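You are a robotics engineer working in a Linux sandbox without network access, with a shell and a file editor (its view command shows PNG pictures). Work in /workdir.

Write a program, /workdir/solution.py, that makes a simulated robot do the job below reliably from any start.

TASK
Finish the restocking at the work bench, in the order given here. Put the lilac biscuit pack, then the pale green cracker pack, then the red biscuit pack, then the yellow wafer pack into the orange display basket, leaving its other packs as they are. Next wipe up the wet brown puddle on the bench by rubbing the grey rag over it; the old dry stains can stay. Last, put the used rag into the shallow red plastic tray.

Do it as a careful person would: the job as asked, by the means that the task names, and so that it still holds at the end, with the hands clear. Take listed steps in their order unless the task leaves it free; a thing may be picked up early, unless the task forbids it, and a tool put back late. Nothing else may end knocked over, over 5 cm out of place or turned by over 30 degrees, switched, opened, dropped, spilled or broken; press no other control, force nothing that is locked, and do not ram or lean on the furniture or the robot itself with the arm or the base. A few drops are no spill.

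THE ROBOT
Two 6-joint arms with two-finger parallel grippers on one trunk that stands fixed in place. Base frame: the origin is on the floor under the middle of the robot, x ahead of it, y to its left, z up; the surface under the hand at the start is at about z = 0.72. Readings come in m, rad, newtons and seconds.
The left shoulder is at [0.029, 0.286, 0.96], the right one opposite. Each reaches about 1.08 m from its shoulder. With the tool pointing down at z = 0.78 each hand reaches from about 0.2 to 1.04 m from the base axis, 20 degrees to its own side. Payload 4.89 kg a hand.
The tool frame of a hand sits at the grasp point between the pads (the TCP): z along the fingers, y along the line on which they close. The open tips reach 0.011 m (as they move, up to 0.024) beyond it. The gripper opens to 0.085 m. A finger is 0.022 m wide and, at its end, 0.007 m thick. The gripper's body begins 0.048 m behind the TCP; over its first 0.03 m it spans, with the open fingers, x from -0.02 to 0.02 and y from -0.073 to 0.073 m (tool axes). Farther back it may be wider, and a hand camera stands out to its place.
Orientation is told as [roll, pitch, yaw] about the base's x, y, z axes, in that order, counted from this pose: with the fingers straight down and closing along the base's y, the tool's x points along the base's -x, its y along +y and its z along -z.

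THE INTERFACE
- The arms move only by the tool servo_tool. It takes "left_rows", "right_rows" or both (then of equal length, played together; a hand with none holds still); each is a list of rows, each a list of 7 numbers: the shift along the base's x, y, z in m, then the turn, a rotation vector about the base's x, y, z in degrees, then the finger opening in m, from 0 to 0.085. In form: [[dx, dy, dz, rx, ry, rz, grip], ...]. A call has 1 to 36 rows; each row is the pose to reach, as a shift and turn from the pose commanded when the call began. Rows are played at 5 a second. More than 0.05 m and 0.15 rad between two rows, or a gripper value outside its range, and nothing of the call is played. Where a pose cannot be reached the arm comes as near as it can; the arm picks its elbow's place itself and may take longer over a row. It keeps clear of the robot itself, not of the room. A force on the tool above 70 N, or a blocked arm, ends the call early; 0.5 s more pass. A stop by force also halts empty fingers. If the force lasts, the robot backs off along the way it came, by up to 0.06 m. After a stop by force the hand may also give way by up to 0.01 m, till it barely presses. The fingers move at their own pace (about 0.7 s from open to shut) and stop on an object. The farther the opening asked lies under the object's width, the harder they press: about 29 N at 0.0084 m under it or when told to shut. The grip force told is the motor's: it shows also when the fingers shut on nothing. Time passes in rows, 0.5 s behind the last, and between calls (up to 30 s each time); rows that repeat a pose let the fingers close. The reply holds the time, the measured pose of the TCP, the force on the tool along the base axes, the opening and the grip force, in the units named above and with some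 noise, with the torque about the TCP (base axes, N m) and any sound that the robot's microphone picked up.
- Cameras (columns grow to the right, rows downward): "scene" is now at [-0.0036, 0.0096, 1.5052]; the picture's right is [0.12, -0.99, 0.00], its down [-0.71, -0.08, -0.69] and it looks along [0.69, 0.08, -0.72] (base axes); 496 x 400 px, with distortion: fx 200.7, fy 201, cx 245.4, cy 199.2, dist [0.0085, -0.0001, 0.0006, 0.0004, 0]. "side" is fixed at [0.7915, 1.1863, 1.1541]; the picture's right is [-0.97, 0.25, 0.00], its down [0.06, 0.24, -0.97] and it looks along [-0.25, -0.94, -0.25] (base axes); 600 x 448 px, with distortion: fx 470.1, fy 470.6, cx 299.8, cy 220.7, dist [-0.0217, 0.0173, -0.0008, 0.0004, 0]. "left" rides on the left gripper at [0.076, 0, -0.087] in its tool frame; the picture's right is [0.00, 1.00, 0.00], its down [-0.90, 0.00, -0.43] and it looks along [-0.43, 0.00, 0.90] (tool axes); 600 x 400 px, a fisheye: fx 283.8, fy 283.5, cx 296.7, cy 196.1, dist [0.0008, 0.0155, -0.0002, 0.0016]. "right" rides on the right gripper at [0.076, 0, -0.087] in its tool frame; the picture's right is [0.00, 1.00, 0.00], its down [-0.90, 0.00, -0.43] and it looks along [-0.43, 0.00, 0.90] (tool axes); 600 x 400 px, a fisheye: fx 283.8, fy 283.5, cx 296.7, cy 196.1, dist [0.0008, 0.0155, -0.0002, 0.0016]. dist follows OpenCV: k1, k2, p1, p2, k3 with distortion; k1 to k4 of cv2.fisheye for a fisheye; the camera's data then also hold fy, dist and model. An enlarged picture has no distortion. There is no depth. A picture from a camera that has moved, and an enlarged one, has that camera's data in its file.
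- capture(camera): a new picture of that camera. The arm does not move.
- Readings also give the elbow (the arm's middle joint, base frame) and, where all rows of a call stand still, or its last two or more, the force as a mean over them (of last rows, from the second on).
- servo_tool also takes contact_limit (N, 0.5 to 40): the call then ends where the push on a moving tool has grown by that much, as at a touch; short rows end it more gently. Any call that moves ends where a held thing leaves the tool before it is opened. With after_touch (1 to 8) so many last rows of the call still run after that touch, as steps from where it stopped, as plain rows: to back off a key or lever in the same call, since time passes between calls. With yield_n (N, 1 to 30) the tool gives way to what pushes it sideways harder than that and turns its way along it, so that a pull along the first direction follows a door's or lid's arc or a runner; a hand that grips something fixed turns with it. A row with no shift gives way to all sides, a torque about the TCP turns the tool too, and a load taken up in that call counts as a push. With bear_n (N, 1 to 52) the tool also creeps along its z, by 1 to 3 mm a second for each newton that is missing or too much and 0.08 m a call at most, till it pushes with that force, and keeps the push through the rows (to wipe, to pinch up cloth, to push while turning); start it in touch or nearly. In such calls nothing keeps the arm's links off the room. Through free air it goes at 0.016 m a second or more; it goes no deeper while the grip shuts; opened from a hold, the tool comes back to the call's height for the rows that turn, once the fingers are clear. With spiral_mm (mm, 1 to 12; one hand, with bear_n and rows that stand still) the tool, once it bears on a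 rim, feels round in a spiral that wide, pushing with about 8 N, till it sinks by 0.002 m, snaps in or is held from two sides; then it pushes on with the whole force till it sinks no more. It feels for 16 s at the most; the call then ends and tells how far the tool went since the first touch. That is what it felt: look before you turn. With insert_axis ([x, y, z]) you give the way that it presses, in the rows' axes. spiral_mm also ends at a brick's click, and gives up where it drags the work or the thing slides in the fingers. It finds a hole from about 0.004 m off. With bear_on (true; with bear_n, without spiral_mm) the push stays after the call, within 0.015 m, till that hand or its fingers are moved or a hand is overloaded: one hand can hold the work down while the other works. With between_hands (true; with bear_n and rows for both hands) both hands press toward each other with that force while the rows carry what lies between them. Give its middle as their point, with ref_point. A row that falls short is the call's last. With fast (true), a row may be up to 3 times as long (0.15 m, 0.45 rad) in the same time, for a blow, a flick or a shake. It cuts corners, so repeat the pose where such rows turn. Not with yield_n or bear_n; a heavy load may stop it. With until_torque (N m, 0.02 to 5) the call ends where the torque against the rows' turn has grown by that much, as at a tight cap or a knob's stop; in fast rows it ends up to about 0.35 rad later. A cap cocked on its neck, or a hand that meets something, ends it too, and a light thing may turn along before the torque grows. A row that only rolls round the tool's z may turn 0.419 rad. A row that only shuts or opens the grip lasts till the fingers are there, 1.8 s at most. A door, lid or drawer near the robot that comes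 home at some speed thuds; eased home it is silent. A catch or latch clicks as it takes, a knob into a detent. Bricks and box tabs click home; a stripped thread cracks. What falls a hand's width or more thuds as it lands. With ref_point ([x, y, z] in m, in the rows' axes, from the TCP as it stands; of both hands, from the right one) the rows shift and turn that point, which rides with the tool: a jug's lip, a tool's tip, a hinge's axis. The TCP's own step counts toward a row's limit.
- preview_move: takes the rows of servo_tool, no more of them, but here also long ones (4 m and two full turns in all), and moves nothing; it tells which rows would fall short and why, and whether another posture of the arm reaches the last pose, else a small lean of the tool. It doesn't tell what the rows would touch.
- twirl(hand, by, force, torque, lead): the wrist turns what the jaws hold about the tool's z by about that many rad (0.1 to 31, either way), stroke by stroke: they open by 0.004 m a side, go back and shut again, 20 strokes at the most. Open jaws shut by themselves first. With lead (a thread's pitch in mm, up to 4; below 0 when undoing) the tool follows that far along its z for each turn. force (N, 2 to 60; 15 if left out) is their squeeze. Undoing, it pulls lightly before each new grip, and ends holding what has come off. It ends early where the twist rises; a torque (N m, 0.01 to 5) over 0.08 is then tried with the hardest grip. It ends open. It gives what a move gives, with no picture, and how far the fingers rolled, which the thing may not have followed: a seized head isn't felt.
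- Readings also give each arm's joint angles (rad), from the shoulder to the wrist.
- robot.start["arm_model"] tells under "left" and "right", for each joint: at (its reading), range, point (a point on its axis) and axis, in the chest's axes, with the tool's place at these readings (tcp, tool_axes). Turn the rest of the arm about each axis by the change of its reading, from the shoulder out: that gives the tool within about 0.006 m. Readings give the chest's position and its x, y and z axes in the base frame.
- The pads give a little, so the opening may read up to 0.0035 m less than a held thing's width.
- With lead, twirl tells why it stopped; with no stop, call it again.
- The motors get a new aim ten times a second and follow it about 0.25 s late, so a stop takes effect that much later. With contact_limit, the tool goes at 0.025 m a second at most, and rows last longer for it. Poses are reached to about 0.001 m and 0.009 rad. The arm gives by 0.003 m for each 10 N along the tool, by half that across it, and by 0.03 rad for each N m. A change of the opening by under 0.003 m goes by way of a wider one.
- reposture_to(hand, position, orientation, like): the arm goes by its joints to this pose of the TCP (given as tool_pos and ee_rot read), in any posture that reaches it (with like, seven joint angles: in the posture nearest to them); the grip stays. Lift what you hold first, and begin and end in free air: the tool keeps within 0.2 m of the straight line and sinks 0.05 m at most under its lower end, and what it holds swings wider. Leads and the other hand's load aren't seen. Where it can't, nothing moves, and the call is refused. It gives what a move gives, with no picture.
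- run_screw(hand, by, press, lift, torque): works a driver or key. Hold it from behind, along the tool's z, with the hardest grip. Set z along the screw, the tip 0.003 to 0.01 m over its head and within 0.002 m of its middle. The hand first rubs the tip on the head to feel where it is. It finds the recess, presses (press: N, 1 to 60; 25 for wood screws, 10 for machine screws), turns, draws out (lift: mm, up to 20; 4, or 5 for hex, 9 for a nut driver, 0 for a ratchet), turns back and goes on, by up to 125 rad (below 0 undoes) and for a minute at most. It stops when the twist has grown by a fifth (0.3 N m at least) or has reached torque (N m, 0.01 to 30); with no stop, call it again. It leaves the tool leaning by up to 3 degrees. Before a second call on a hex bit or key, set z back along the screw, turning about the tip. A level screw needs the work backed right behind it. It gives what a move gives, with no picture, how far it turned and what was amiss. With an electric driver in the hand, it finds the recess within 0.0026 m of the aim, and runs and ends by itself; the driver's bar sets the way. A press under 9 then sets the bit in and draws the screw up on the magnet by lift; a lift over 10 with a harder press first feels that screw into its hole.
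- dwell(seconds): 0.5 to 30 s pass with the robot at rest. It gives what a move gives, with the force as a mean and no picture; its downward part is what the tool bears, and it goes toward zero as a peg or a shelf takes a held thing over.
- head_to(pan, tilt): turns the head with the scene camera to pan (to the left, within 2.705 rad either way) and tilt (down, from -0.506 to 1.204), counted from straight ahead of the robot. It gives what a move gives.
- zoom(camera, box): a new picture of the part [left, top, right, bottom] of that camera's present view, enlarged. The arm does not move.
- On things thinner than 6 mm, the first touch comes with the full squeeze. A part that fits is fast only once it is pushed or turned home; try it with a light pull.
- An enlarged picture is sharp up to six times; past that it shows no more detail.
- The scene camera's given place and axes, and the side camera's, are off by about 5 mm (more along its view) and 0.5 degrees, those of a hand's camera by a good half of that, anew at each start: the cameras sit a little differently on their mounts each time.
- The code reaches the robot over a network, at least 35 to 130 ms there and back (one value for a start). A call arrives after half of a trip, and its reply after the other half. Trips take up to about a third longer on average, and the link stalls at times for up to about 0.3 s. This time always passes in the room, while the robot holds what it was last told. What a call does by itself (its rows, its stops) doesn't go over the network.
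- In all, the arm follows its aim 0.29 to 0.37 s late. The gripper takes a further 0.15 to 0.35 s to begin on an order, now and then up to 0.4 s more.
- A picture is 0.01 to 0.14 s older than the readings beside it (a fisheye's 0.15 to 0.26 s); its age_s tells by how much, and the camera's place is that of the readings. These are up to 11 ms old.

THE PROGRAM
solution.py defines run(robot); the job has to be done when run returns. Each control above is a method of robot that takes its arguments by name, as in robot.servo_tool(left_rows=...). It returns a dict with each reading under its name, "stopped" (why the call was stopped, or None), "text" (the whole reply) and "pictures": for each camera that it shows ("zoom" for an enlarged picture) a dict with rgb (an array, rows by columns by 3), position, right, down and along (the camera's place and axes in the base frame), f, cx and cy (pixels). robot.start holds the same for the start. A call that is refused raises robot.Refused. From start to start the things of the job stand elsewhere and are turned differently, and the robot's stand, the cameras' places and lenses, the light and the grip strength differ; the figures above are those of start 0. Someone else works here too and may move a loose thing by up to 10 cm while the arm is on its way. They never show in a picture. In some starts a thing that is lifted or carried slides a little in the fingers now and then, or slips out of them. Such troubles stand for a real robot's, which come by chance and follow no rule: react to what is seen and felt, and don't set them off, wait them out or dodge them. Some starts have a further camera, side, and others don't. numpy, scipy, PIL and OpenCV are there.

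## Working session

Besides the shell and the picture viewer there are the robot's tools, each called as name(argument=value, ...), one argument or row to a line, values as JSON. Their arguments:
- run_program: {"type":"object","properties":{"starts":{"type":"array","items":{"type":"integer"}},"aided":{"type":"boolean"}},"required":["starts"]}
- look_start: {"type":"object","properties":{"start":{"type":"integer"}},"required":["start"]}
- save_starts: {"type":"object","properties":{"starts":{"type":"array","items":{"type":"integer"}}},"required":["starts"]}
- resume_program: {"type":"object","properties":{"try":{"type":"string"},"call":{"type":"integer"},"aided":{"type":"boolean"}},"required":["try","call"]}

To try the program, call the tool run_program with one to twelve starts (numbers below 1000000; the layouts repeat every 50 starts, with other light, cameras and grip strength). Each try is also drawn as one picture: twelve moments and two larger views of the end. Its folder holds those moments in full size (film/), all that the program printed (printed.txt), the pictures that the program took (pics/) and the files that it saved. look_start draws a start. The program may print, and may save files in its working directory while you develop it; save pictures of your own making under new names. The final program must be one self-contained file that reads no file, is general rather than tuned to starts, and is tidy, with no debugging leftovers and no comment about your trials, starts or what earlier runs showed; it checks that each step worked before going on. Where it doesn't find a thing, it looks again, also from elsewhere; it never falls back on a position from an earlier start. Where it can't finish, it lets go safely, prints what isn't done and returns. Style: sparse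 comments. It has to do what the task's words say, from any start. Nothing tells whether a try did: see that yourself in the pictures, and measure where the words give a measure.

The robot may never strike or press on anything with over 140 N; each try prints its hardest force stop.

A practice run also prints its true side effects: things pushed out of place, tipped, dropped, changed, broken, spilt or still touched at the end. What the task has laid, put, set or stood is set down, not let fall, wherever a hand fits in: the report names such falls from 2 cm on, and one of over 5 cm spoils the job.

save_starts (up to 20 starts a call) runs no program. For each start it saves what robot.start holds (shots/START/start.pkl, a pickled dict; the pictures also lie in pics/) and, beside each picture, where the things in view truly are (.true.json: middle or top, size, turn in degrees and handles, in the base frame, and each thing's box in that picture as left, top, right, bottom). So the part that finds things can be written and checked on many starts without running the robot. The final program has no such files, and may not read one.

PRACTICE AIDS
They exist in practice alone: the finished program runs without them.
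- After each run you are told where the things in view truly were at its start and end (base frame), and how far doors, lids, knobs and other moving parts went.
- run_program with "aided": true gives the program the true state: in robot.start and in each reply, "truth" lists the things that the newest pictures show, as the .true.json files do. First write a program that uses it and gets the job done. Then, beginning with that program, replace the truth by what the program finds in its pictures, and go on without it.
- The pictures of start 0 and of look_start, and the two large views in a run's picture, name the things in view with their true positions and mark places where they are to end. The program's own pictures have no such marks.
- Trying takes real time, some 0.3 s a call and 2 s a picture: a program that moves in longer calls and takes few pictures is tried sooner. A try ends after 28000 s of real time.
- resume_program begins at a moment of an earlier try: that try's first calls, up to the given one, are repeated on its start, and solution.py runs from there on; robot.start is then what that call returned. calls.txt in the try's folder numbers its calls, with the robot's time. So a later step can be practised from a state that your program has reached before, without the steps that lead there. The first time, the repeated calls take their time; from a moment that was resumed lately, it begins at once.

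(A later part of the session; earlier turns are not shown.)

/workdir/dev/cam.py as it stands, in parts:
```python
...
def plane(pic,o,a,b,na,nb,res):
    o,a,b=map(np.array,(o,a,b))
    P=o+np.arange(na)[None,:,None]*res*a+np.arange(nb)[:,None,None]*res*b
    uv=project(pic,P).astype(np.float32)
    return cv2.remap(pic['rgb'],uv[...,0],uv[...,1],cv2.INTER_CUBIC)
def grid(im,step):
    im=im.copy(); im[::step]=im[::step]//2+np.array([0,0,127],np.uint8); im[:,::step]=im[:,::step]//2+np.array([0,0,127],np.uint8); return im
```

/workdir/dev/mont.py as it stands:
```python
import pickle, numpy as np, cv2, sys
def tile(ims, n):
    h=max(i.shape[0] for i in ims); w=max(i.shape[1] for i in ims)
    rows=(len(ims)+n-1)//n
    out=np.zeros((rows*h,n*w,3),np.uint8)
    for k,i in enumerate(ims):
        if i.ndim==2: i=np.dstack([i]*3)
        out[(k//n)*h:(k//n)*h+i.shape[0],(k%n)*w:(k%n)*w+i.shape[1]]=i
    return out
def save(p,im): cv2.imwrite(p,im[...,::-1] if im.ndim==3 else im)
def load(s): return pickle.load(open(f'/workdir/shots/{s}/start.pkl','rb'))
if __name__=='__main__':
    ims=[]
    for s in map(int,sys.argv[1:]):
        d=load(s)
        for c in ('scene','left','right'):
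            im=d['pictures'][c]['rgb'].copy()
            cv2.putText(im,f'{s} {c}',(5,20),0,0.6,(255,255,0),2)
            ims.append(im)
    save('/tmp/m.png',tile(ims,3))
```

View /tmp/m.png

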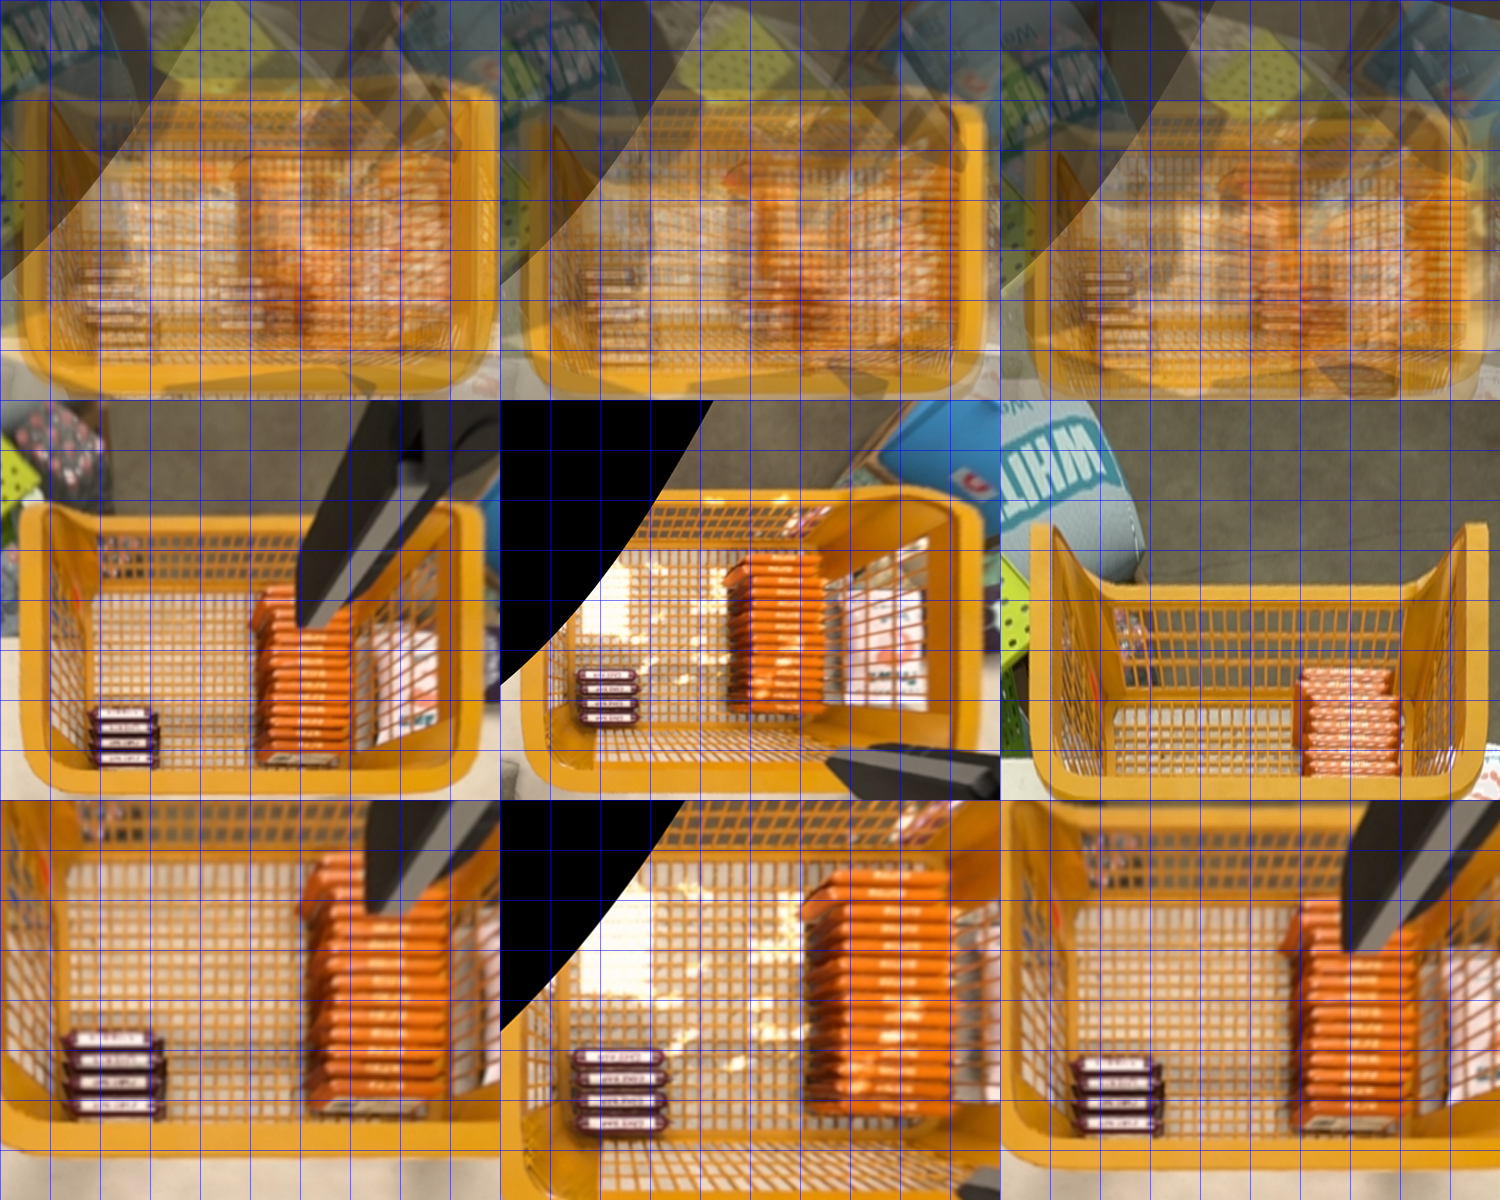

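```bash
cd /workdir/dev; python3 -c "
from mont import *; from cam import *
L=pickle.load(open('../runs/003_start0/log.pkl','rb'))
ims=[]
a=np.array([-np.cos(np.radians(15)),np.sin(np.radians(15)),0])
for i in (11,12):
    ims.append(grid(np.clip(plane(L[i],np.array([0.7,0.3,0.95+0.32])-0.12*a,a,[0,0,-1],640,720,0.0005)*1.5,0,255).astype(np.uint8),40))
# basket side wall plane y=+0.232
ims.append(grid(plane(L[0],[1.21,0.018+0.22,0.92],[-1,0,0],[0,0,-1],850,500,0.0005),40)[:,200:])
save('/tmp/m.png',tile(ims,3))
"; grep -n "left_tool_pos" ../runs/003_start0/printed.txt | cut -c1-60
```

```text
3:left_tool_pos: [0.4982, 0.4022, 1.1295]
22:head pan, tilt: [0.115, 0.803] ['stopped', 'text', 'clock
25:left_tool_pos: [0.8132, 0.1241, 1.1439]
45:head pan, tilt: [0.115, 0.803] ['stopped', 'text', 'clock
48:left_tool_pos: [0.8494, 0.0998, 1.1139]
68:head pan, tilt: [0.115, 0.803] ['stopped', 'text', 'clock
72:left_tool_pos: [0.8503, 0.253, 1.0472]
91:head pan, tilt: [0.115, 0.803] ['stopped', 'text', 'clock
95:left_tool_pos: [0.8484, 0.13, 1.0898]
115:head pan, tilt: [0.115, 0.803] ['stopped', 'text', 'cloc
120:left_tool_pos: [0.6987, 0.3005, 1.1011]
139:head pan, tilt: [0.115, 0.803] ['stopped', 'text', 'cloc
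141:left_tool_pos: [0.702, 0.2994, 0.9475]
160:head pan, tilt: [0.115, 0.803] ['stopped', 'text', 'cloc
164:left_tool_pos: [0.6992, 0.3, 0.9502]
183:head pan, tilt: [0.115, 0.803] ['stopped', 'text', 'cloc
186:left_tool_pos: [0.6991, 0.3001, 0.9503]
205:head pan, tilt: [0.115, 0.803] ['stopped', 'text', 'cloc
```

View /tmp/m.png

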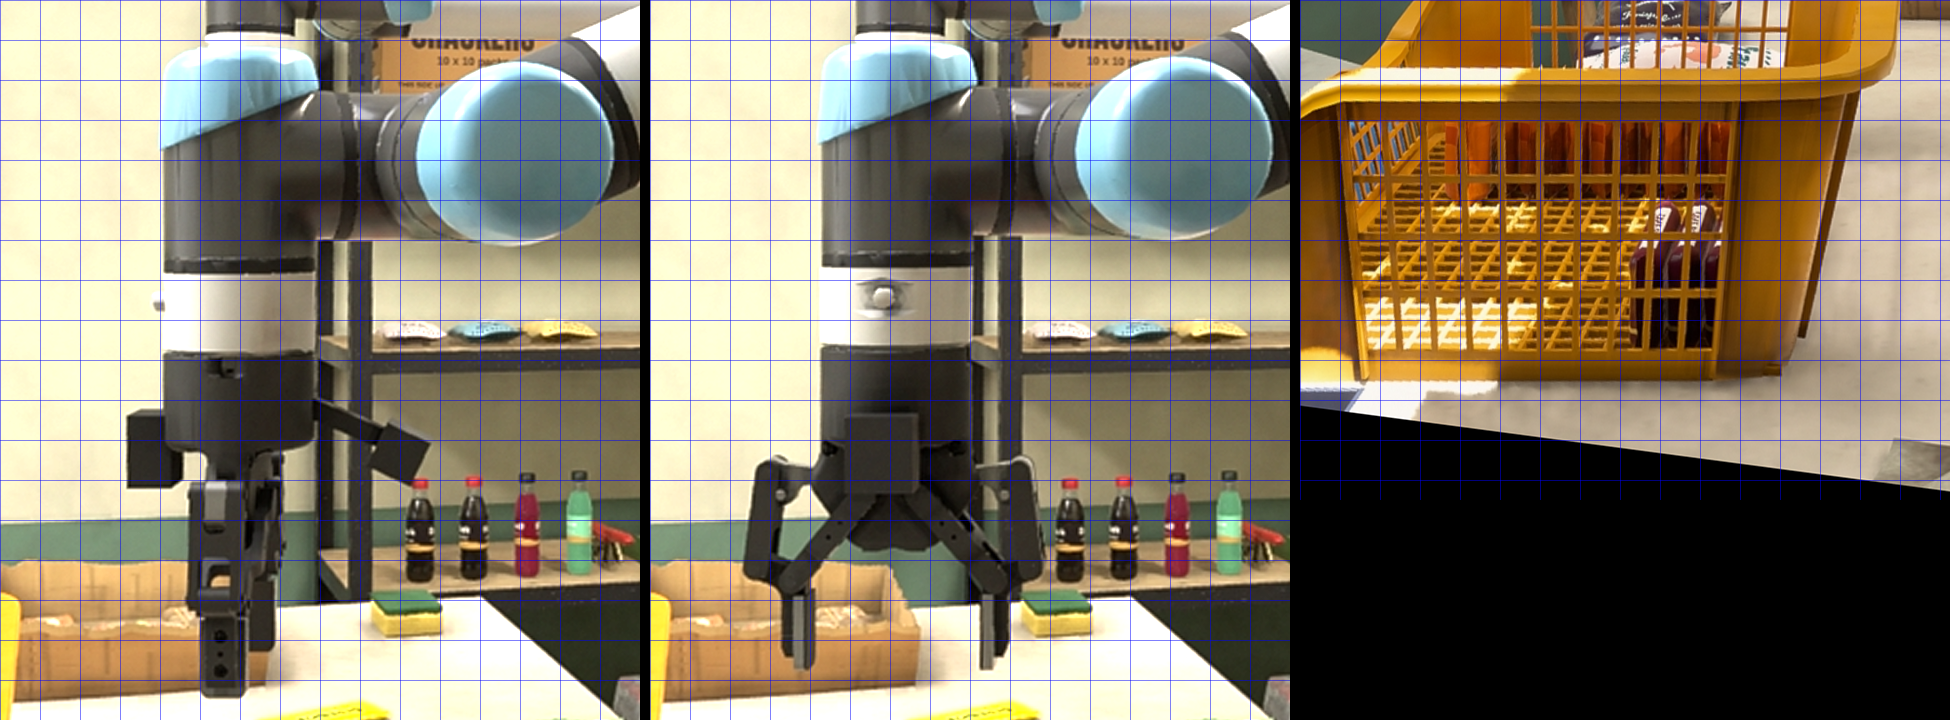

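```bash
cd /workdir; cat > dev/explib.py <<'E'
import numpy as np, pickle
from scipy.spatial.transform import Rotation as Rot
class B:
    def __init__(s,robot):
        s.r=robot; s.st=dict(robot.start); s.log=[]; s.T={}; s.upd(robot.start)
        s.g={h:s.st[h+'_gripper_width'] if s.st[h+'_finger_force']<3 else 0 for h in('left','right')}
        s.g={h:min(v,0.085) for h,v in s.g.items()}
    def upd(s,r):
        s.st.update(r)
        for t in r.get('truth') or []: s.T[t['name']]=t
        return r
    def say(s,h,tag=''):
        st=s.st; print(tag,st['clock'],st[h+'_tool_pos'],st[h+'_ee_rot'],'F',st[h+'_ft_force'],'w',st[h+'_gripper_width'],st[h+'_finger_force'],st['stopped'],st.get('sound',''))
    def rows(s,h,rows,tag='',**kw):
        r=s.upd(s.r.servo_tool(**{h+'_rows':[[float(v) for v in q] for q in rows]},**kw)); s.say(h,tag)
        ex=[l for l in r['text'].split('\n') if not l.startswith(('left','right','clock','chest','head'))]
        if ex: print('   ',ex)
        return r
    def go(s,h,p,rpy=None,g=None,step=0.04,tag='',**kw):
        if g is not None: s.g[h]=g
        p0=np.array(s.st[h+'_tool_pos']); R0=Rot.from_euler('xyz',s.st[h+'_ee_rot'])
        rv=np.zeros(3) if rpy is None else (Rot.from_euler('xyz',rpy,degrees=True)*R0.inv()).as_rotvec(); d=np.array(p)-p0
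        n=int(1.25*max(np.linalg.norm(d)/step,np.linalg.norm(rv)/0.12))+2
        f=lambda t:t*t*(3-2*t)
        rows=[[*(d*f(k/n)),*np.degrees(rv*f(k/n)),s.g[h]] for k in range(1,n+1)]
        return s.rows(h,rows,tag+str(np.round(p,4)),**kw)
    def grip(s,h,g):
        s.g[h]=g; return s.rows(h,[[0]*6+[g]]*2,'grip')
    def cap(s,c,box=None):
        r=s.upd(s.r.capture(camera=c) if box is None else s.r.zoom(camera=c,box=box))
        s.log.extend(r['pictures'].values()); pickle.dump(s.log,open('log.pkl','wb'))
E
cat dev/explib.py - > solution.py <<'E'
def run(robot):
    b=B(robot); h='right'
    t=b.T['tea biscuit pack']; c=np.array(t['centre']); yaw=t['yaw']-180
    b.go(h,[c[0],c[1],0.82],[0,-15,yaw]); b.cap(h)
    b.go(h,[c[0],c[1],0.745],[0,-15,yaw]); b.cap(h)
    b.go(h,[c[0],c[1],0.725],[0,-15,yaw],contact_limit=3,step=0.003)
    b.upd(robot.dwell(seconds=0.5)); b.say(h)
    b.go(h,[c[0],c[1],0.741],[0,-15,yaw])
    b.grip(h,0.063); b.cap(h); b.grip(h,0); b.cap('side',[160,190,260,265])
    b.go(h,[c[0],c[1],0.85]); b.cap(h); b.cap('side',[160,140,260,215])
    print(robot.preview_move(right_rows=[[0.29-c[0],-0.3-c[1],-0.11,0,0,0,0]]))
    print(robot.preview_move(right_rows=[[0.1,0,0,0,0,0,0],[0.4,0,0,0,0,0,0]])['text'])
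    print(robot.preview_move(right_rows=[[0.1,0,0,0,0,0,0]])['text'])
    b.go(h,[0.6,-0.2,0.76]);b.go(h,[0.6,-0.2,0.73],contact_limit=2,step=0.003)
    b.grip(h,0.076); b.go(h,[0.6,-0.2,0.9]);b.go(h,[0.5,-0.3,1.0],[0,0,60])
    h='left'
    b.go(h,[0.73,0.37,0.9],[0,0,0]); b.cap(h)
    b.go(h,[0.72,0.37,0.79],[0,0,0]); b.cap(h)
    b.go(h,[0.72,0.37,0.745],[0,0,0],contact_limit=5); b.cap(h)
    b.grip(h,0); b.cap(h);b.cap('side')
    b.go(h,[0.72,0.37,0.97],[0,0,0]); b.cap(h); b.cap('side'); print(b.T['dust rag'])
    b.cap('right')
E
```

```text
(no output)
```

run_program(
  starts=[0],
  aided=true,
)

```text
start 0: the program ran to its end; ended at 44 s after 35 calls; force stops 0; side effects: rag is still touched; rag was laid on the spill, not wiped over it; picture: runs/004_start0/film.png
truly, at the start (base frame, m): tea biscuit pack middle [0.72, -0.229, 0.725], turned 114.0 degrees; orange display basket top [1.01, 0.018, 0.726], turned 90.0 degrees; cracker pack middle [0.362, -0.273, 0.725], turned -16.0 degrees; cream biscuit pack middle [0.515, -0.06, 0.727], turned -120.0 degrees; wafer pack middle [0.568, -0.36, 0.725], turned 23.0 degrees; dust rag middle [0.726, 0.387, 0.733], its own corners [[0.728, 0.364, 0.723], [0.596, 0.392, 0.723], [0.79, 0.519, 0.724], [0.815, 0.286, 0.725]], 62% lying open; red tray top [0.436, 0.462, 0.724], turned 37.0 degrees
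truly, at the end (base frame, m): tea biscuit pack middle [0.601, -0.201, 0.725], turned 114.0 degrees; orange display basket top [1.01, 0.018, 0.726], turned 90.0 degrees; cracker pack middle [0.362, -0.273, 0.725], turned -16.0 degrees; cream biscuit pack middle [0.515, -0.06, 0.727], turned -120.0 degrees; wafer pack middle [0.568, -0.36, 0.725], turned 23.0 degrees; dust rag middle [0.721, 0.374, 0.911], its own corners [[0.727, 0.372, 0.933], [0.641, 0.358, 0.876], [0.739, 0.385, 0.79], [0.76, 0.335, 0.845]], 17% lying open; red tray top [0.436, 0.462, 0.724], turned 37.0 degrees; cake bar middle [0.889, 0.151, 0.752], turned 90.0 degrees; cake bar middle [0.909, 0.152, 0.752], turned 90.0 degrees; cake bar middle [0.928, 0.151, 0.752], turned 90.0 degrees; cake bar middle [0.948, 0.154, 0.752], turned 90.0 degrees; plastic tray middle [0.436, 0.462, 0.734], turned 37.0 degrees; crisp bag middle [0.725, -0.59, 0.745], turned 94.0 degrees
ndwich biscuit pack', 'centre': [0.966, -0.091, 0.753], 'size': [0.114, 0.055, 0.015], 'yaw': 88.0, 'tilt': 90, 'foot_top_z': [0.725, 0.781]}, {'name': 'sandwich biscuit pack', 'centre': [0.982, -0.095, 0.753], 'size': [0.114, 0.055, 0.015], 'yaw': 89.0, 'tilt': 90, 'foot_top_z': [0.725, 0.781]}, {'name': 'sandwich biscuit pack', 'centre': [0.997, -0.094, 0.753], 'size': [0.114, 0.055, 0.015], 'yaw': 89.0, 'tilt': 90, 'foot_top_z': [0.725, 0.781]}, {'name': 'sandwich biscuit pack', 'centre': [1.013, -0.09, 0.753], 'size': [0.114, 0.055, 0.015], 'yaw': 89.0, 'tilt': 90, 'foot_top_z': [0.725, 0.781]}], 'pictures': {}}
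right hand would fall short: row 2 (row 2: joint 3 at its end (1 is at the shoulder); short by 0.15 m and 0.0 rad; no clear posture reaches the last pose from here)
every row is in reach
[ 0.6  -0.2   0.76] 18.0 [0.599, -0.1989, 0.7602] [-0.003, -0.256, -1.154] F [-1.6, -0.3, 0.6] w 0.0675 27.2 None 
[ 0.6  -0.2   0.73] 20.7 [0.6004, -0.1998, 0.7412] [-0.002, -0.256, -1.154] F [-0.9, 0.1, 0.7] w 0.0675 27.2 stopped in row 11 (right hand): the force on the tool changed by as much as was asked; the commanded pose now lies on the row's line, as far along as the tool got 
    ["stopped in row 11 (right hand): the force on the tool changed by as much as was asked; the commanded pose now lies on the row's line, as far along as the tool got"]
grip 22.1 [0.6004, -0.2007, 0.7411] [-0.003, -0.256, -1.154] F [0.9, -0.4, 0.4] w 0.0765 0.1 None 
[ 0.6 -0.2  0.9] 24.1 [0.6007, -0.1998, 0.8994] [-0.002, -0.256, -1.154] F [0.8, 0.1, -0.5] w 0.0765 0.0 None 
[ 0.5 -0.3  1. ] 29.8 [0.4986, -0.3001, 1.0007] [0.003, -0.002, 1.047] F [0.1, 0.0, -0.5] w 0.0765 0.2 None 
[0.73 0.37 0.9 ] 33.2 [0.7305, 0.3683, 0.8992] [0.0, 0.0, 0.0] F [0.2, 0.0, 0.4] w 0.0853 0.2 None 
[0.72 0.37 0.79] 35.1 [0.7197, 0.3728, 0.7912] [0.0, 0.0, 0.0] F [-0.9, 0.7, -0.8] w 0.0853 0.1 None 
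[0.72  0.37  0.745] 37.8 [0.7196, 0.3692, 0.7449] [-0.002, 0.0, 0.0] F [-0.8, -0.1, 1.0] w 0.0853 0.1 None 
grip 40.9 [0.7203, 0.3683, 0.7513] [-0.005, -0.002, 0.002] F [0.7, -3.1, 15.8] w 0.02 27.3 None 
[0.72 0.37 0.97] 43.5 [0.7182, 0.3702, 0.9617] [0.001, 0.0, 0.0] F [0.6, -0.4, -0.1] w 0.0192 24.9 None 
{'name': 'dust rag', 'centre': [0.721, 0.374, 0.911], 'corners': [[0.64, 0.357, 0.877], [0.801, 0.329, 0.884], [0.796, 0.391, 0.866], [0.661, 0.422, 0.872]], 'top_z': 0.975, 'own_corners': [[0.727, 0.372, 0.933], [0.64, 0.357, 0.877], [0.736, 0.387, 0.79], [0.76, 0.335, 0.845]], 'lies_open': 0.17}
```

```bash
cd /workdir/runs/004_start0; cut -c1-260 printed.txt | head -16; cd /workdir/dev; cat > show.py <<'E'
from mont import *
import glob
d=sorted(glob.glob('/workdir/runs/%s*'%(sys.argv[1] if len(sys.argv)>1 else '')))[-1]
L=pickle.load(open(d+'/log.pkl','rb'))
idx=[int(a) for a in sys.argv[2:]] or range(len(L))
save('/tmp/m.png',tile([cv2.resize(L[i]['rgb'],None,fx=0.75,fy=0.75,interpolation=cv2.INTER_AREA) for i in idx],4))
E
python3 show.py
```

```text
[ 0.72  -0.229  0.82 ] 3.6 [0.7209, -0.2292, 0.8203] [0.0, -0.263, -1.155] F [-0.2, -0.6, 0.2] w 0.0852 0.1 None 
[ 0.72  -0.229  0.745] 5.2 [0.7196, -0.23, 0.7455] [0.0, -0.263, -1.154] F [0.3, 0.1, 0.5] w 0.0852 0.0 None 
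[ 0.72  -0.229  0.725] 7.5 [0.7192, -0.229, 0.7333] [0.0, -0.263, -1.145] F [-0.5, 0.4, 0.7] w 0.0852 0.0 stopped in row 8 (right hand): the force on the tool changed by as much as was asked; the commanded pose now lies on the row's line, as far along as the t
    ["stopped in row 8 (right hand): the force on the tool changed by as much as was asked; the commanded pose now lies on the row's line, as far along as the tool got"]
 8.6 [0.7193, -0.2291, 0.7333] [0.0, -0.263, -1.145] F [-0.7, -0.3, 0.5] w 0.0852 0.4 None 
[ 0.72  -0.229  0.741] 9.8 [0.7195, -0.228, 0.7407] [0.0, -0.264, -1.154] F [-0.1, 0.3, 0.1] w 0.0852 0.0 None 
grip 12.2 [0.7197, -0.228, 0.7409] [0.004, -0.257, -1.155] F [0.3, 0.4, -0.5] w 0.0675 11.3 None 
grip 13.7 [0.7197, -0.228, 0.741] [0.004, -0.257, -1.155] F [-0.6, 0.6, -0.7] w 0.0675 27.4 None 
[ 0.72  -0.229  0.85 ] 15.5 [0.7212, -0.2297, 0.8489] [0.002, -0.257, -1.155] F [-0.4, 0.1, -0.7] w 0.0675 28.1 None 
{'stopped': None, 'text': "right hand would fall short: row 1 (row 1: the arm would meet the robot's body; short by 0.016 m and 0.0 rad; no clear posture reaches the last pose from here; it does with the tool turned by [-0.105, 0.227, -0.07] rad about the base
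right hand would fall short: row 2 (row 2: joint 3 at its end (1 is at the shoulder); short by 0.15 m and 0.0 rad; no clear posture reaches the last pose from here)
every row is in reach
[ 0.6  -0.2   0.76] 18.0 [0.599, -0.1989, 0.7602] [-0.003, -0.256, -1.154] F [-1.6, -0.3, 0.6] w 0.0675 27.2 None 
[ 0.6  -0.2   0.73] 20.7 [0.6004, -0.1998, 0.7412] [-0.002, -0.256, -1.154] F [-0.9, 0.1, 0.7] w 0.0675 27.2 stopped in row 11 (right hand): the force on the tool changed by as much as was asked; the commanded pose now lies on the row's line, as far along as t
    ["stopped in row 11 (right hand): the force on the tool changed by as much as was asked; the commanded pose now lies on the row's line, as far along as the tool got"]
grip 22.1 [0.6004, -0.2007, 0.7411] [-0.003, -0.256, -1.154] F [0.9, -0.4, 0.4] w 0.0765 0.1 None 
```

View /tmp/m.png

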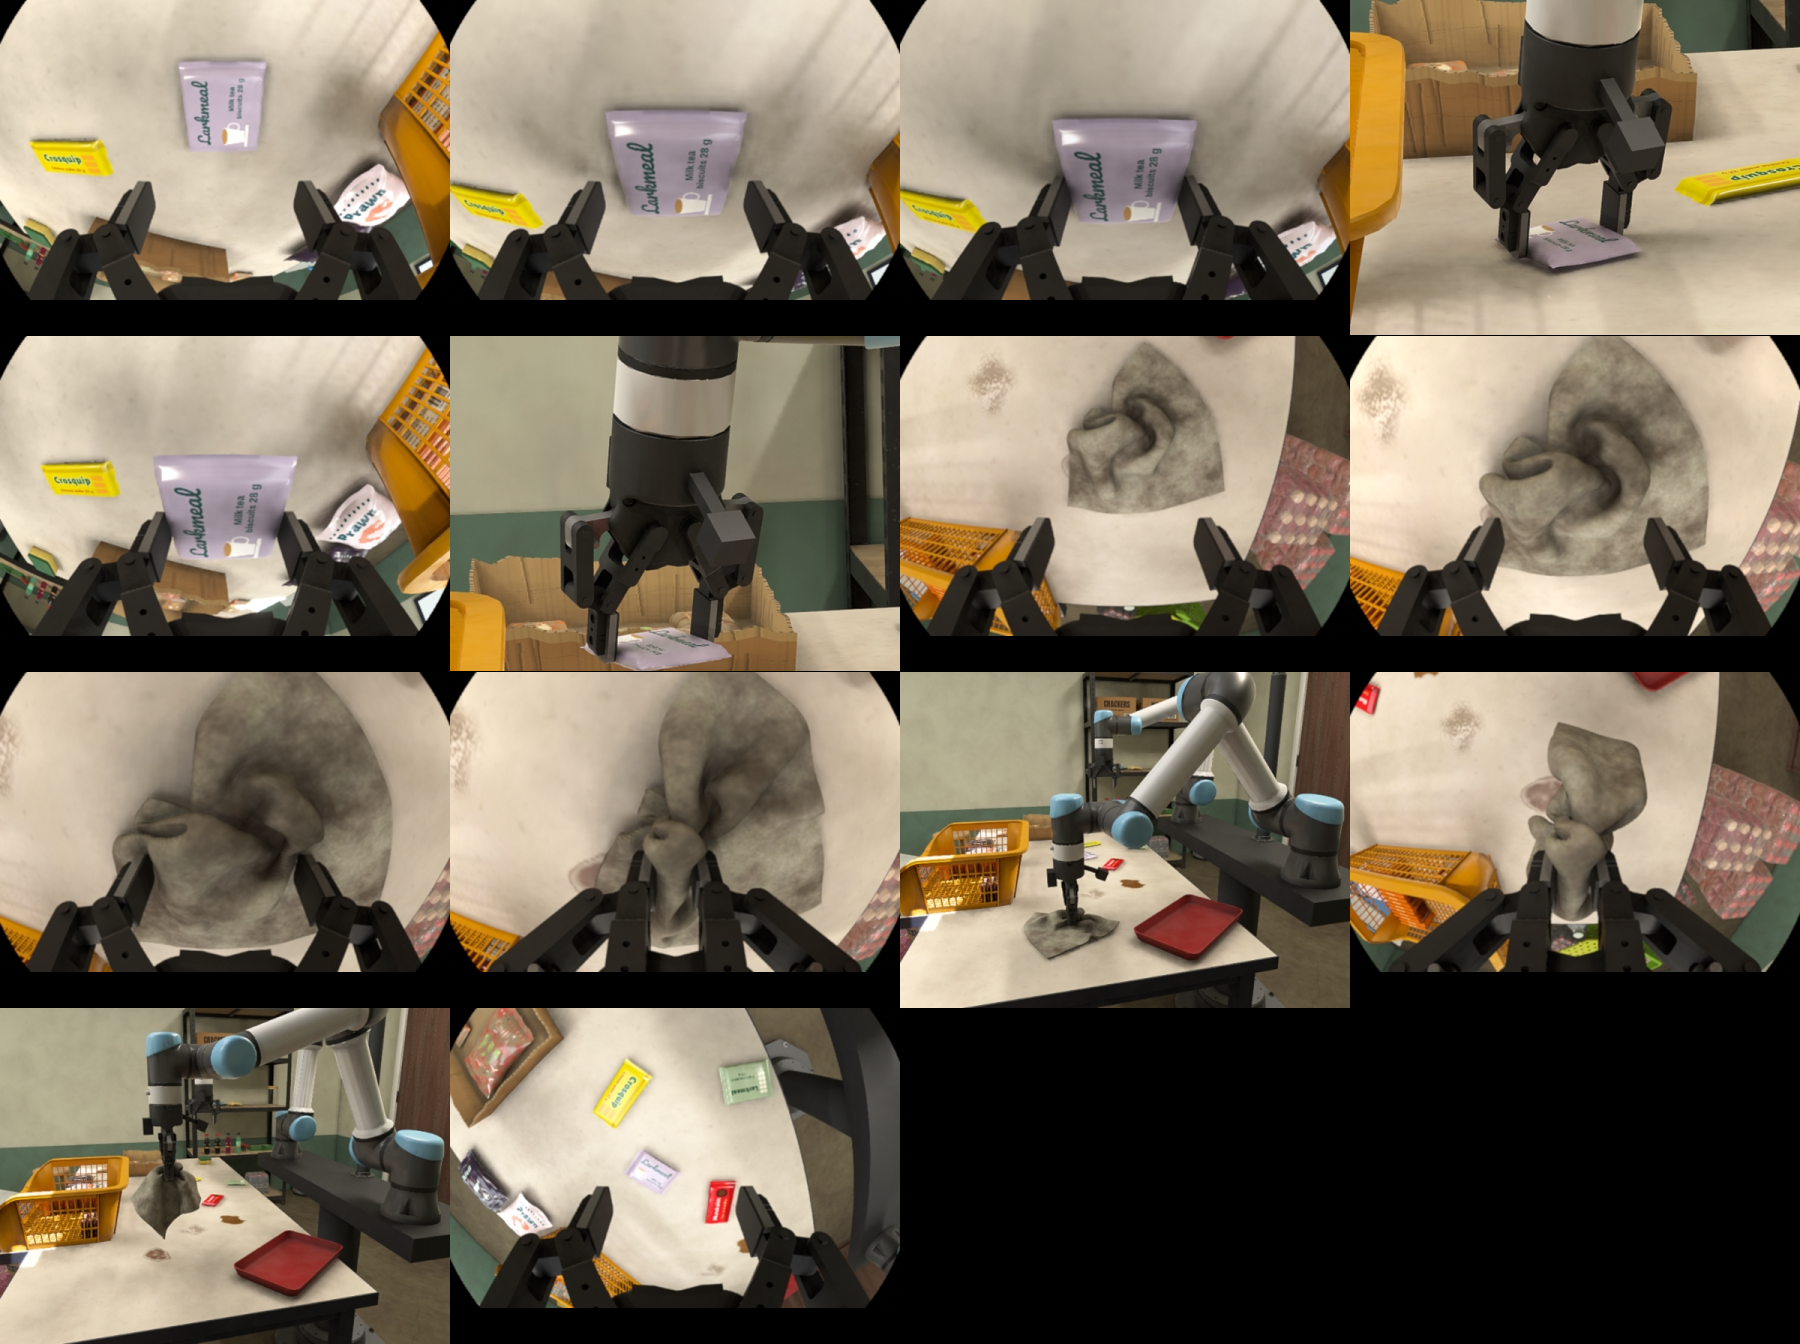

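```bash
cd /workdir/dev; grep -o "it does with.\{0,200\}" ../runs/004_start0/printed.txt; python3 -c "
from mont import *; from cam import *
p=load(0)['pictures']['left']
for uv in [(277,90),(253,95),(301,85),(290,70),(270,108)]:
    d=ray(p,uv); print(p['position']+d*(0.72-p['position'][2])/d[2])
"; cd ..; cat dev/explib.py - > solution.py <<'E'
def run(robot):
    b=B(robot); h='left'
    px,py=0.497,0.138
    Z=[230,190,400,318]
    b.go('right',[0.5,-0.1,0.9],[0,-40,90]); b.cap('right')
    b.go(h,[px+0.07,py,0.95]);
    b.go(h,[px+0.07,py,0.80]); b.cap('side',Z)
    b.go(h,[px+0.07,py,0.74],contact_limit=6,step=0.005); b.cap('side',Z); b.cap('right'); b.cap(h)
    b.rows(h,[[-0.012*k,0,0,0,0,0,0] for k in range(0,12)],bear_n=8); b.cap('side',Z)
    b.go(h,[px-0.06,py,0.95]); b.cap('right');  b.cap('side',Z); b.cap(h)
    print(b.T['dust rag'])
    b.go(h,[px-0.06,py,0.78]);b.go(h,[px-0.06,py,0.74],contact_limit=6,step=0.005)
    b.rows(h,[[0.06-0.06*np.cos(k*np.pi/8),0.03*np.sin(k*np.pi/16),0,0,0,0,0] for k in range(0,33)],bear_n=8); b.cap('side',Z)
    b.go(h,[px-0.06,py,0.95]); b.cap('right');  b.cap('side',Z); b.cap('scene',[200,205,280,270])
    print(b.T['dust rag'])
E
```

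```text
it does with the tool turned by [-0.105, 0.227, -0.07] rad about the base axes)", 'right hand would fall short': "row 1 (row 1: the arm would meet the robot's body; short by 0.016 m and 0.0 rad; no clear posture 
it does with the tool turned by [-0.105, 0.227, -0.07] rad about the base axes)", 'truth': [{'name': 'tea biscuit pack', 'centre': [0.722, -0.231, 0.834], 'size': [0.092, 0.068, 0.011], 'yaw': 114.0, 'tilt': 0, '
[0.49152176 0.13898194 0.72      ]
[0.49932053 0.0970729  0.72      ]
[0.48294551 0.18014967 0.72      ]
[0.45669185 0.16141102 0.72      ]
[0.52324967 0.12630588 0.72      ]
```

resume_program(
  try="004_start0",
  call=35,
  aided=true,
)

```text
start 0: the program ran to its end; ended at 76 s after 23 calls; force stops 0; side effects: rag is still touched; picture: runs/005_start0/film.png
truly, at the start (base frame, m): tea biscuit pack middle [0.72, -0.229, 0.725], turned 114.0 degrees; orange display basket top [1.01, 0.018, 0.726], turned 90.0 degrees; cracker pack middle [0.362, -0.273, 0.725], turned -16.0 degrees; cream biscuit pack middle [0.515, -0.06, 0.727], turned -120.0 degrees; wafer pack middle [0.568, -0.36, 0.725], turned 23.0 degrees; dust rag middle [0.726, 0.387, 0.733], its own corners [[0.728, 0.364, 0.723], [0.596, 0.392, 0.723], [0.79, 0.519, 0.724], [0.815, 0.286, 0.725]], 62% lying open; red tray top [0.436, 0.462, 0.724], turned 37.0 degrees
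truly, at the end (base frame, m): tea biscuit pack middle [0.601, -0.201, 0.725], turned 114.0 degrees; orange display basket top [1.01, 0.018, 0.726], turned 90.0 degrees; cracker pack middle [0.362, -0.273, 0.725], turned -16.0 degrees; cream biscuit pack middle [0.515, -0.06, 0.727], turned -120.0 degrees; wafer pack middle [0.568, -0.36, 0.725], turned 23.0 degrees; dust rag middle [0.44, 0.145, 0.895], its own corners [[0.445, 0.142, 0.918], [0.374, 0.134, 0.852], [0.446, 0.166, 0.78], [0.472, 0.108, 0.83]], 16% lying open; red tray top [0.436, 0.462, 0.724], turned 37.0 degrees; plastic tray middle [0.436, 0.462, 0.734], turned 37.0 degrees; sandwich biscuit pack middle [0.904, -0.091, 0.753], turned 88.0 degrees; sandwich biscuit pack middle [0.919, -0.088, 0.753], turned 88.0 degrees
[ 0.5 -0.1  0.9] 46.8 [0.4999, -0.1, 0.8996] [0.002, -0.696, 1.571] F [0.0, 0.2, -0.7] w 0.0763 0.2 None 
[0.567 0.138 0.95 ] 49.6 [0.567, 0.1385, 0.9516] [0.002, 0.0, 0.0] F [0.3, -0.4, -0.6] w 0.0193 25.7 None 
[0.567 0.138 0.8  ] 51.6 [0.5683, 0.1374, 0.7982] [0.002, 0.0, 0.0] F [0.3, -0.4, -0.6] w 0.0193 24.8 None 
[0.567 0.138 0.74 ] 54.9 [0.5682, 0.1381, 0.7623] [0.002, 0.0, 0.0] F [0.3, 0.7, 3.7] w 0.0193 25.3 stopped in row 13 (left hand): the force on the tool changed by as much as was asked; the commanded pose now lies on the row's line, as far along as the tool got 
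    ["stopped in row 13 (left hand): the force on the tool changed by as much as was asked; the commanded pose now lies on the row's line, as far along as the tool got"]
 58.6 [0.4365, 0.1377, 0.7602] [0.0, -0.005, 0.0] F [3.7, -0.7, 8.4] w 0.0193 24.7 None 
[0.437 0.138 0.95 ] 60.8 [0.4349, 0.1377, 0.9472] [0.001, 0.0, 0.0] F [-0.7, -0.8, -1.2] w 0.0193 24.7 None 
{'name': 'dust rag', 'centre': [0.44, 0.144, 0.896], 'corners': [[0.372, 0.134, 0.852], [0.517, 0.098, 0.868], [0.507, 0.168, 0.847], [0.397, 0.195, 0.854]], 'top_z': 0.961, 'own_corners': [[0.444, 0.14, 0.919], [0.372, 0.134, 0.852], [0.444, 0.163, 0.782], [0.472, 0.104, 0.831]], 'lies_open': 0.16}
[0.437 0.138 0.78 ] 63.3 [0.4377, 0.1382, 0.7805] [0.001, 0.0, 0.0] F [-0.1, 0.3, 0.1] w 0.0193 24.9 None 
[0.437 0.138 0.74 ] 65.5 [0.4383, 0.1382, 0.7621] [0.001, 0.0, 0.0] F [-0.4, 1.2, 3.3] w 0.0193 25.4 stopped in row 8 (left hand): the force on the tool changed by as much as was asked; the commanded pose now lies on the row's line, as far along as the tool got 
    ["stopped in row 8 (left hand): the force on the tool changed by as much as was asked; the commanded pose now lies on the row's line, as far along as the tool got"]
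 72.9 [0.4387, 0.1371, 0.7591] [0.002, -0.003, 0.0] F [2.3, -2.5, 8.0] w 0.0193 25.2 None 
[0.437 0.138 0.95 ] 75.2 [0.4358, 0.1403, 0.9466] [0.005, 0.002, 0.0] F [0.1, 0.0, -0.8] w 0.0193 25.0 None 
{'name': 'dust rag', 'centre': [0.44, 0.146, 0.895], 'corners': [[0.373, 0.136, 0.852], [0.516, 0.097, 0.867], [0.509, 0.166, 0.846], [0.398, 0.197, 0.854]], 'top_z': 0.96, 'own_corners': [[0.445, 0.142, 0.918], [0.373, 0.136, 0.852], [0.446, 0.167, 0.78], [0.472, 0.108, 0.83]], 'lies_open': 0.16}
```

```bash
cd /workdir/dev; python3 show.py
```

```text
(no output)
```

View /tmp/m.png

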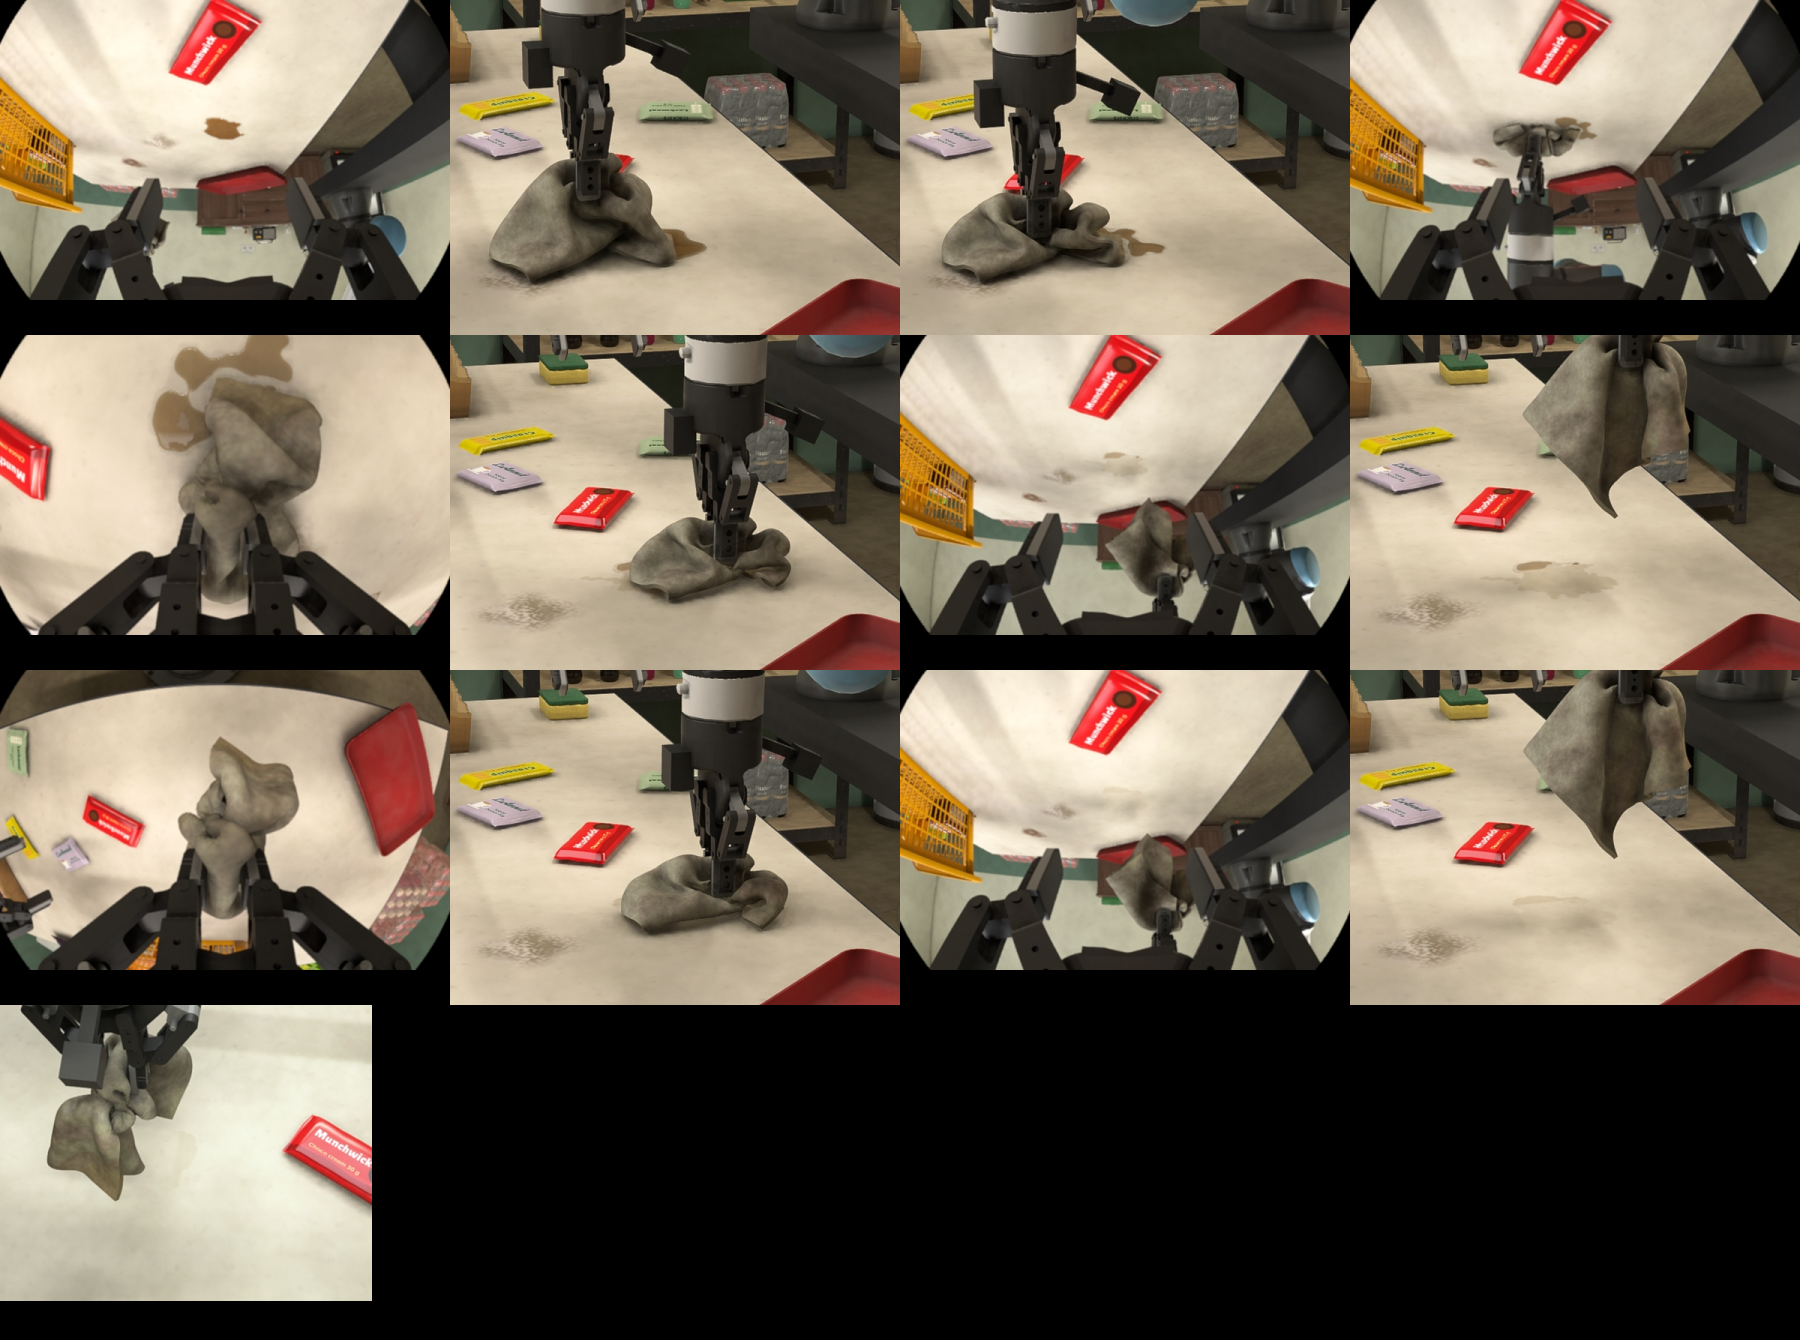

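```bash
cd /workdir; cat dev/explib.py - > solution.py <<'E'
def run(robot):
    b=B(robot); h='left'
    Z=[290,260,490,410]
    b.go('right',[0.5,-0.3,1.0],[0,0,0])
    b.go(h,[0.436,0.455,0.96],[0,0,37]);b.cap('side',Z)
    b.go(h,[0.436,0.455,0.84],step=0.02);b.cap('side',Z)
    b.go(h,[0.436,0.455,0.79],step=0.02);b.cap('side',Z)
    b.go(h,[0.436,0.455,0.74],contact_limit=3,step=0.005); b.cap('side',Z); b.cap(h)
    b.grip(h,0.055);b.cap('side',Z)
    b.go(h,[0.436,0.455,0.98]);b.cap('side',Z); b.cap(h)
    print(b.T['dust rag'])
    b.upd(robot.dwell(seconds=5));b.cap(h)
    print(b.T['dust rag'])
    b.go(h,[0.77,0.1,1.0],[0,0,0],g=0)
    b.go(h,[0.77,0.1,0.88],[0,0,0])
    b.go(h,[0.83,0.1,0.88],contact_limit=10,step=0.005)
    b.go(h,[0.77,0.1,0.88],[0,0,0])
    b.go(h,[0.77,0.1,1.0],[0,0,0]); b.cap('side');b.cap('scene'); print(b.T['orange display basket'])
    b.go(h,[0.92,0.24,0.93],[0,0,0])
    b.go(h,[0.92,0.24,0.88],contact_limit=3,step=0.003)
    b.go(h,[0.90,0.24,0.98],[0,0,0])
E
```

```text
(no output)
```

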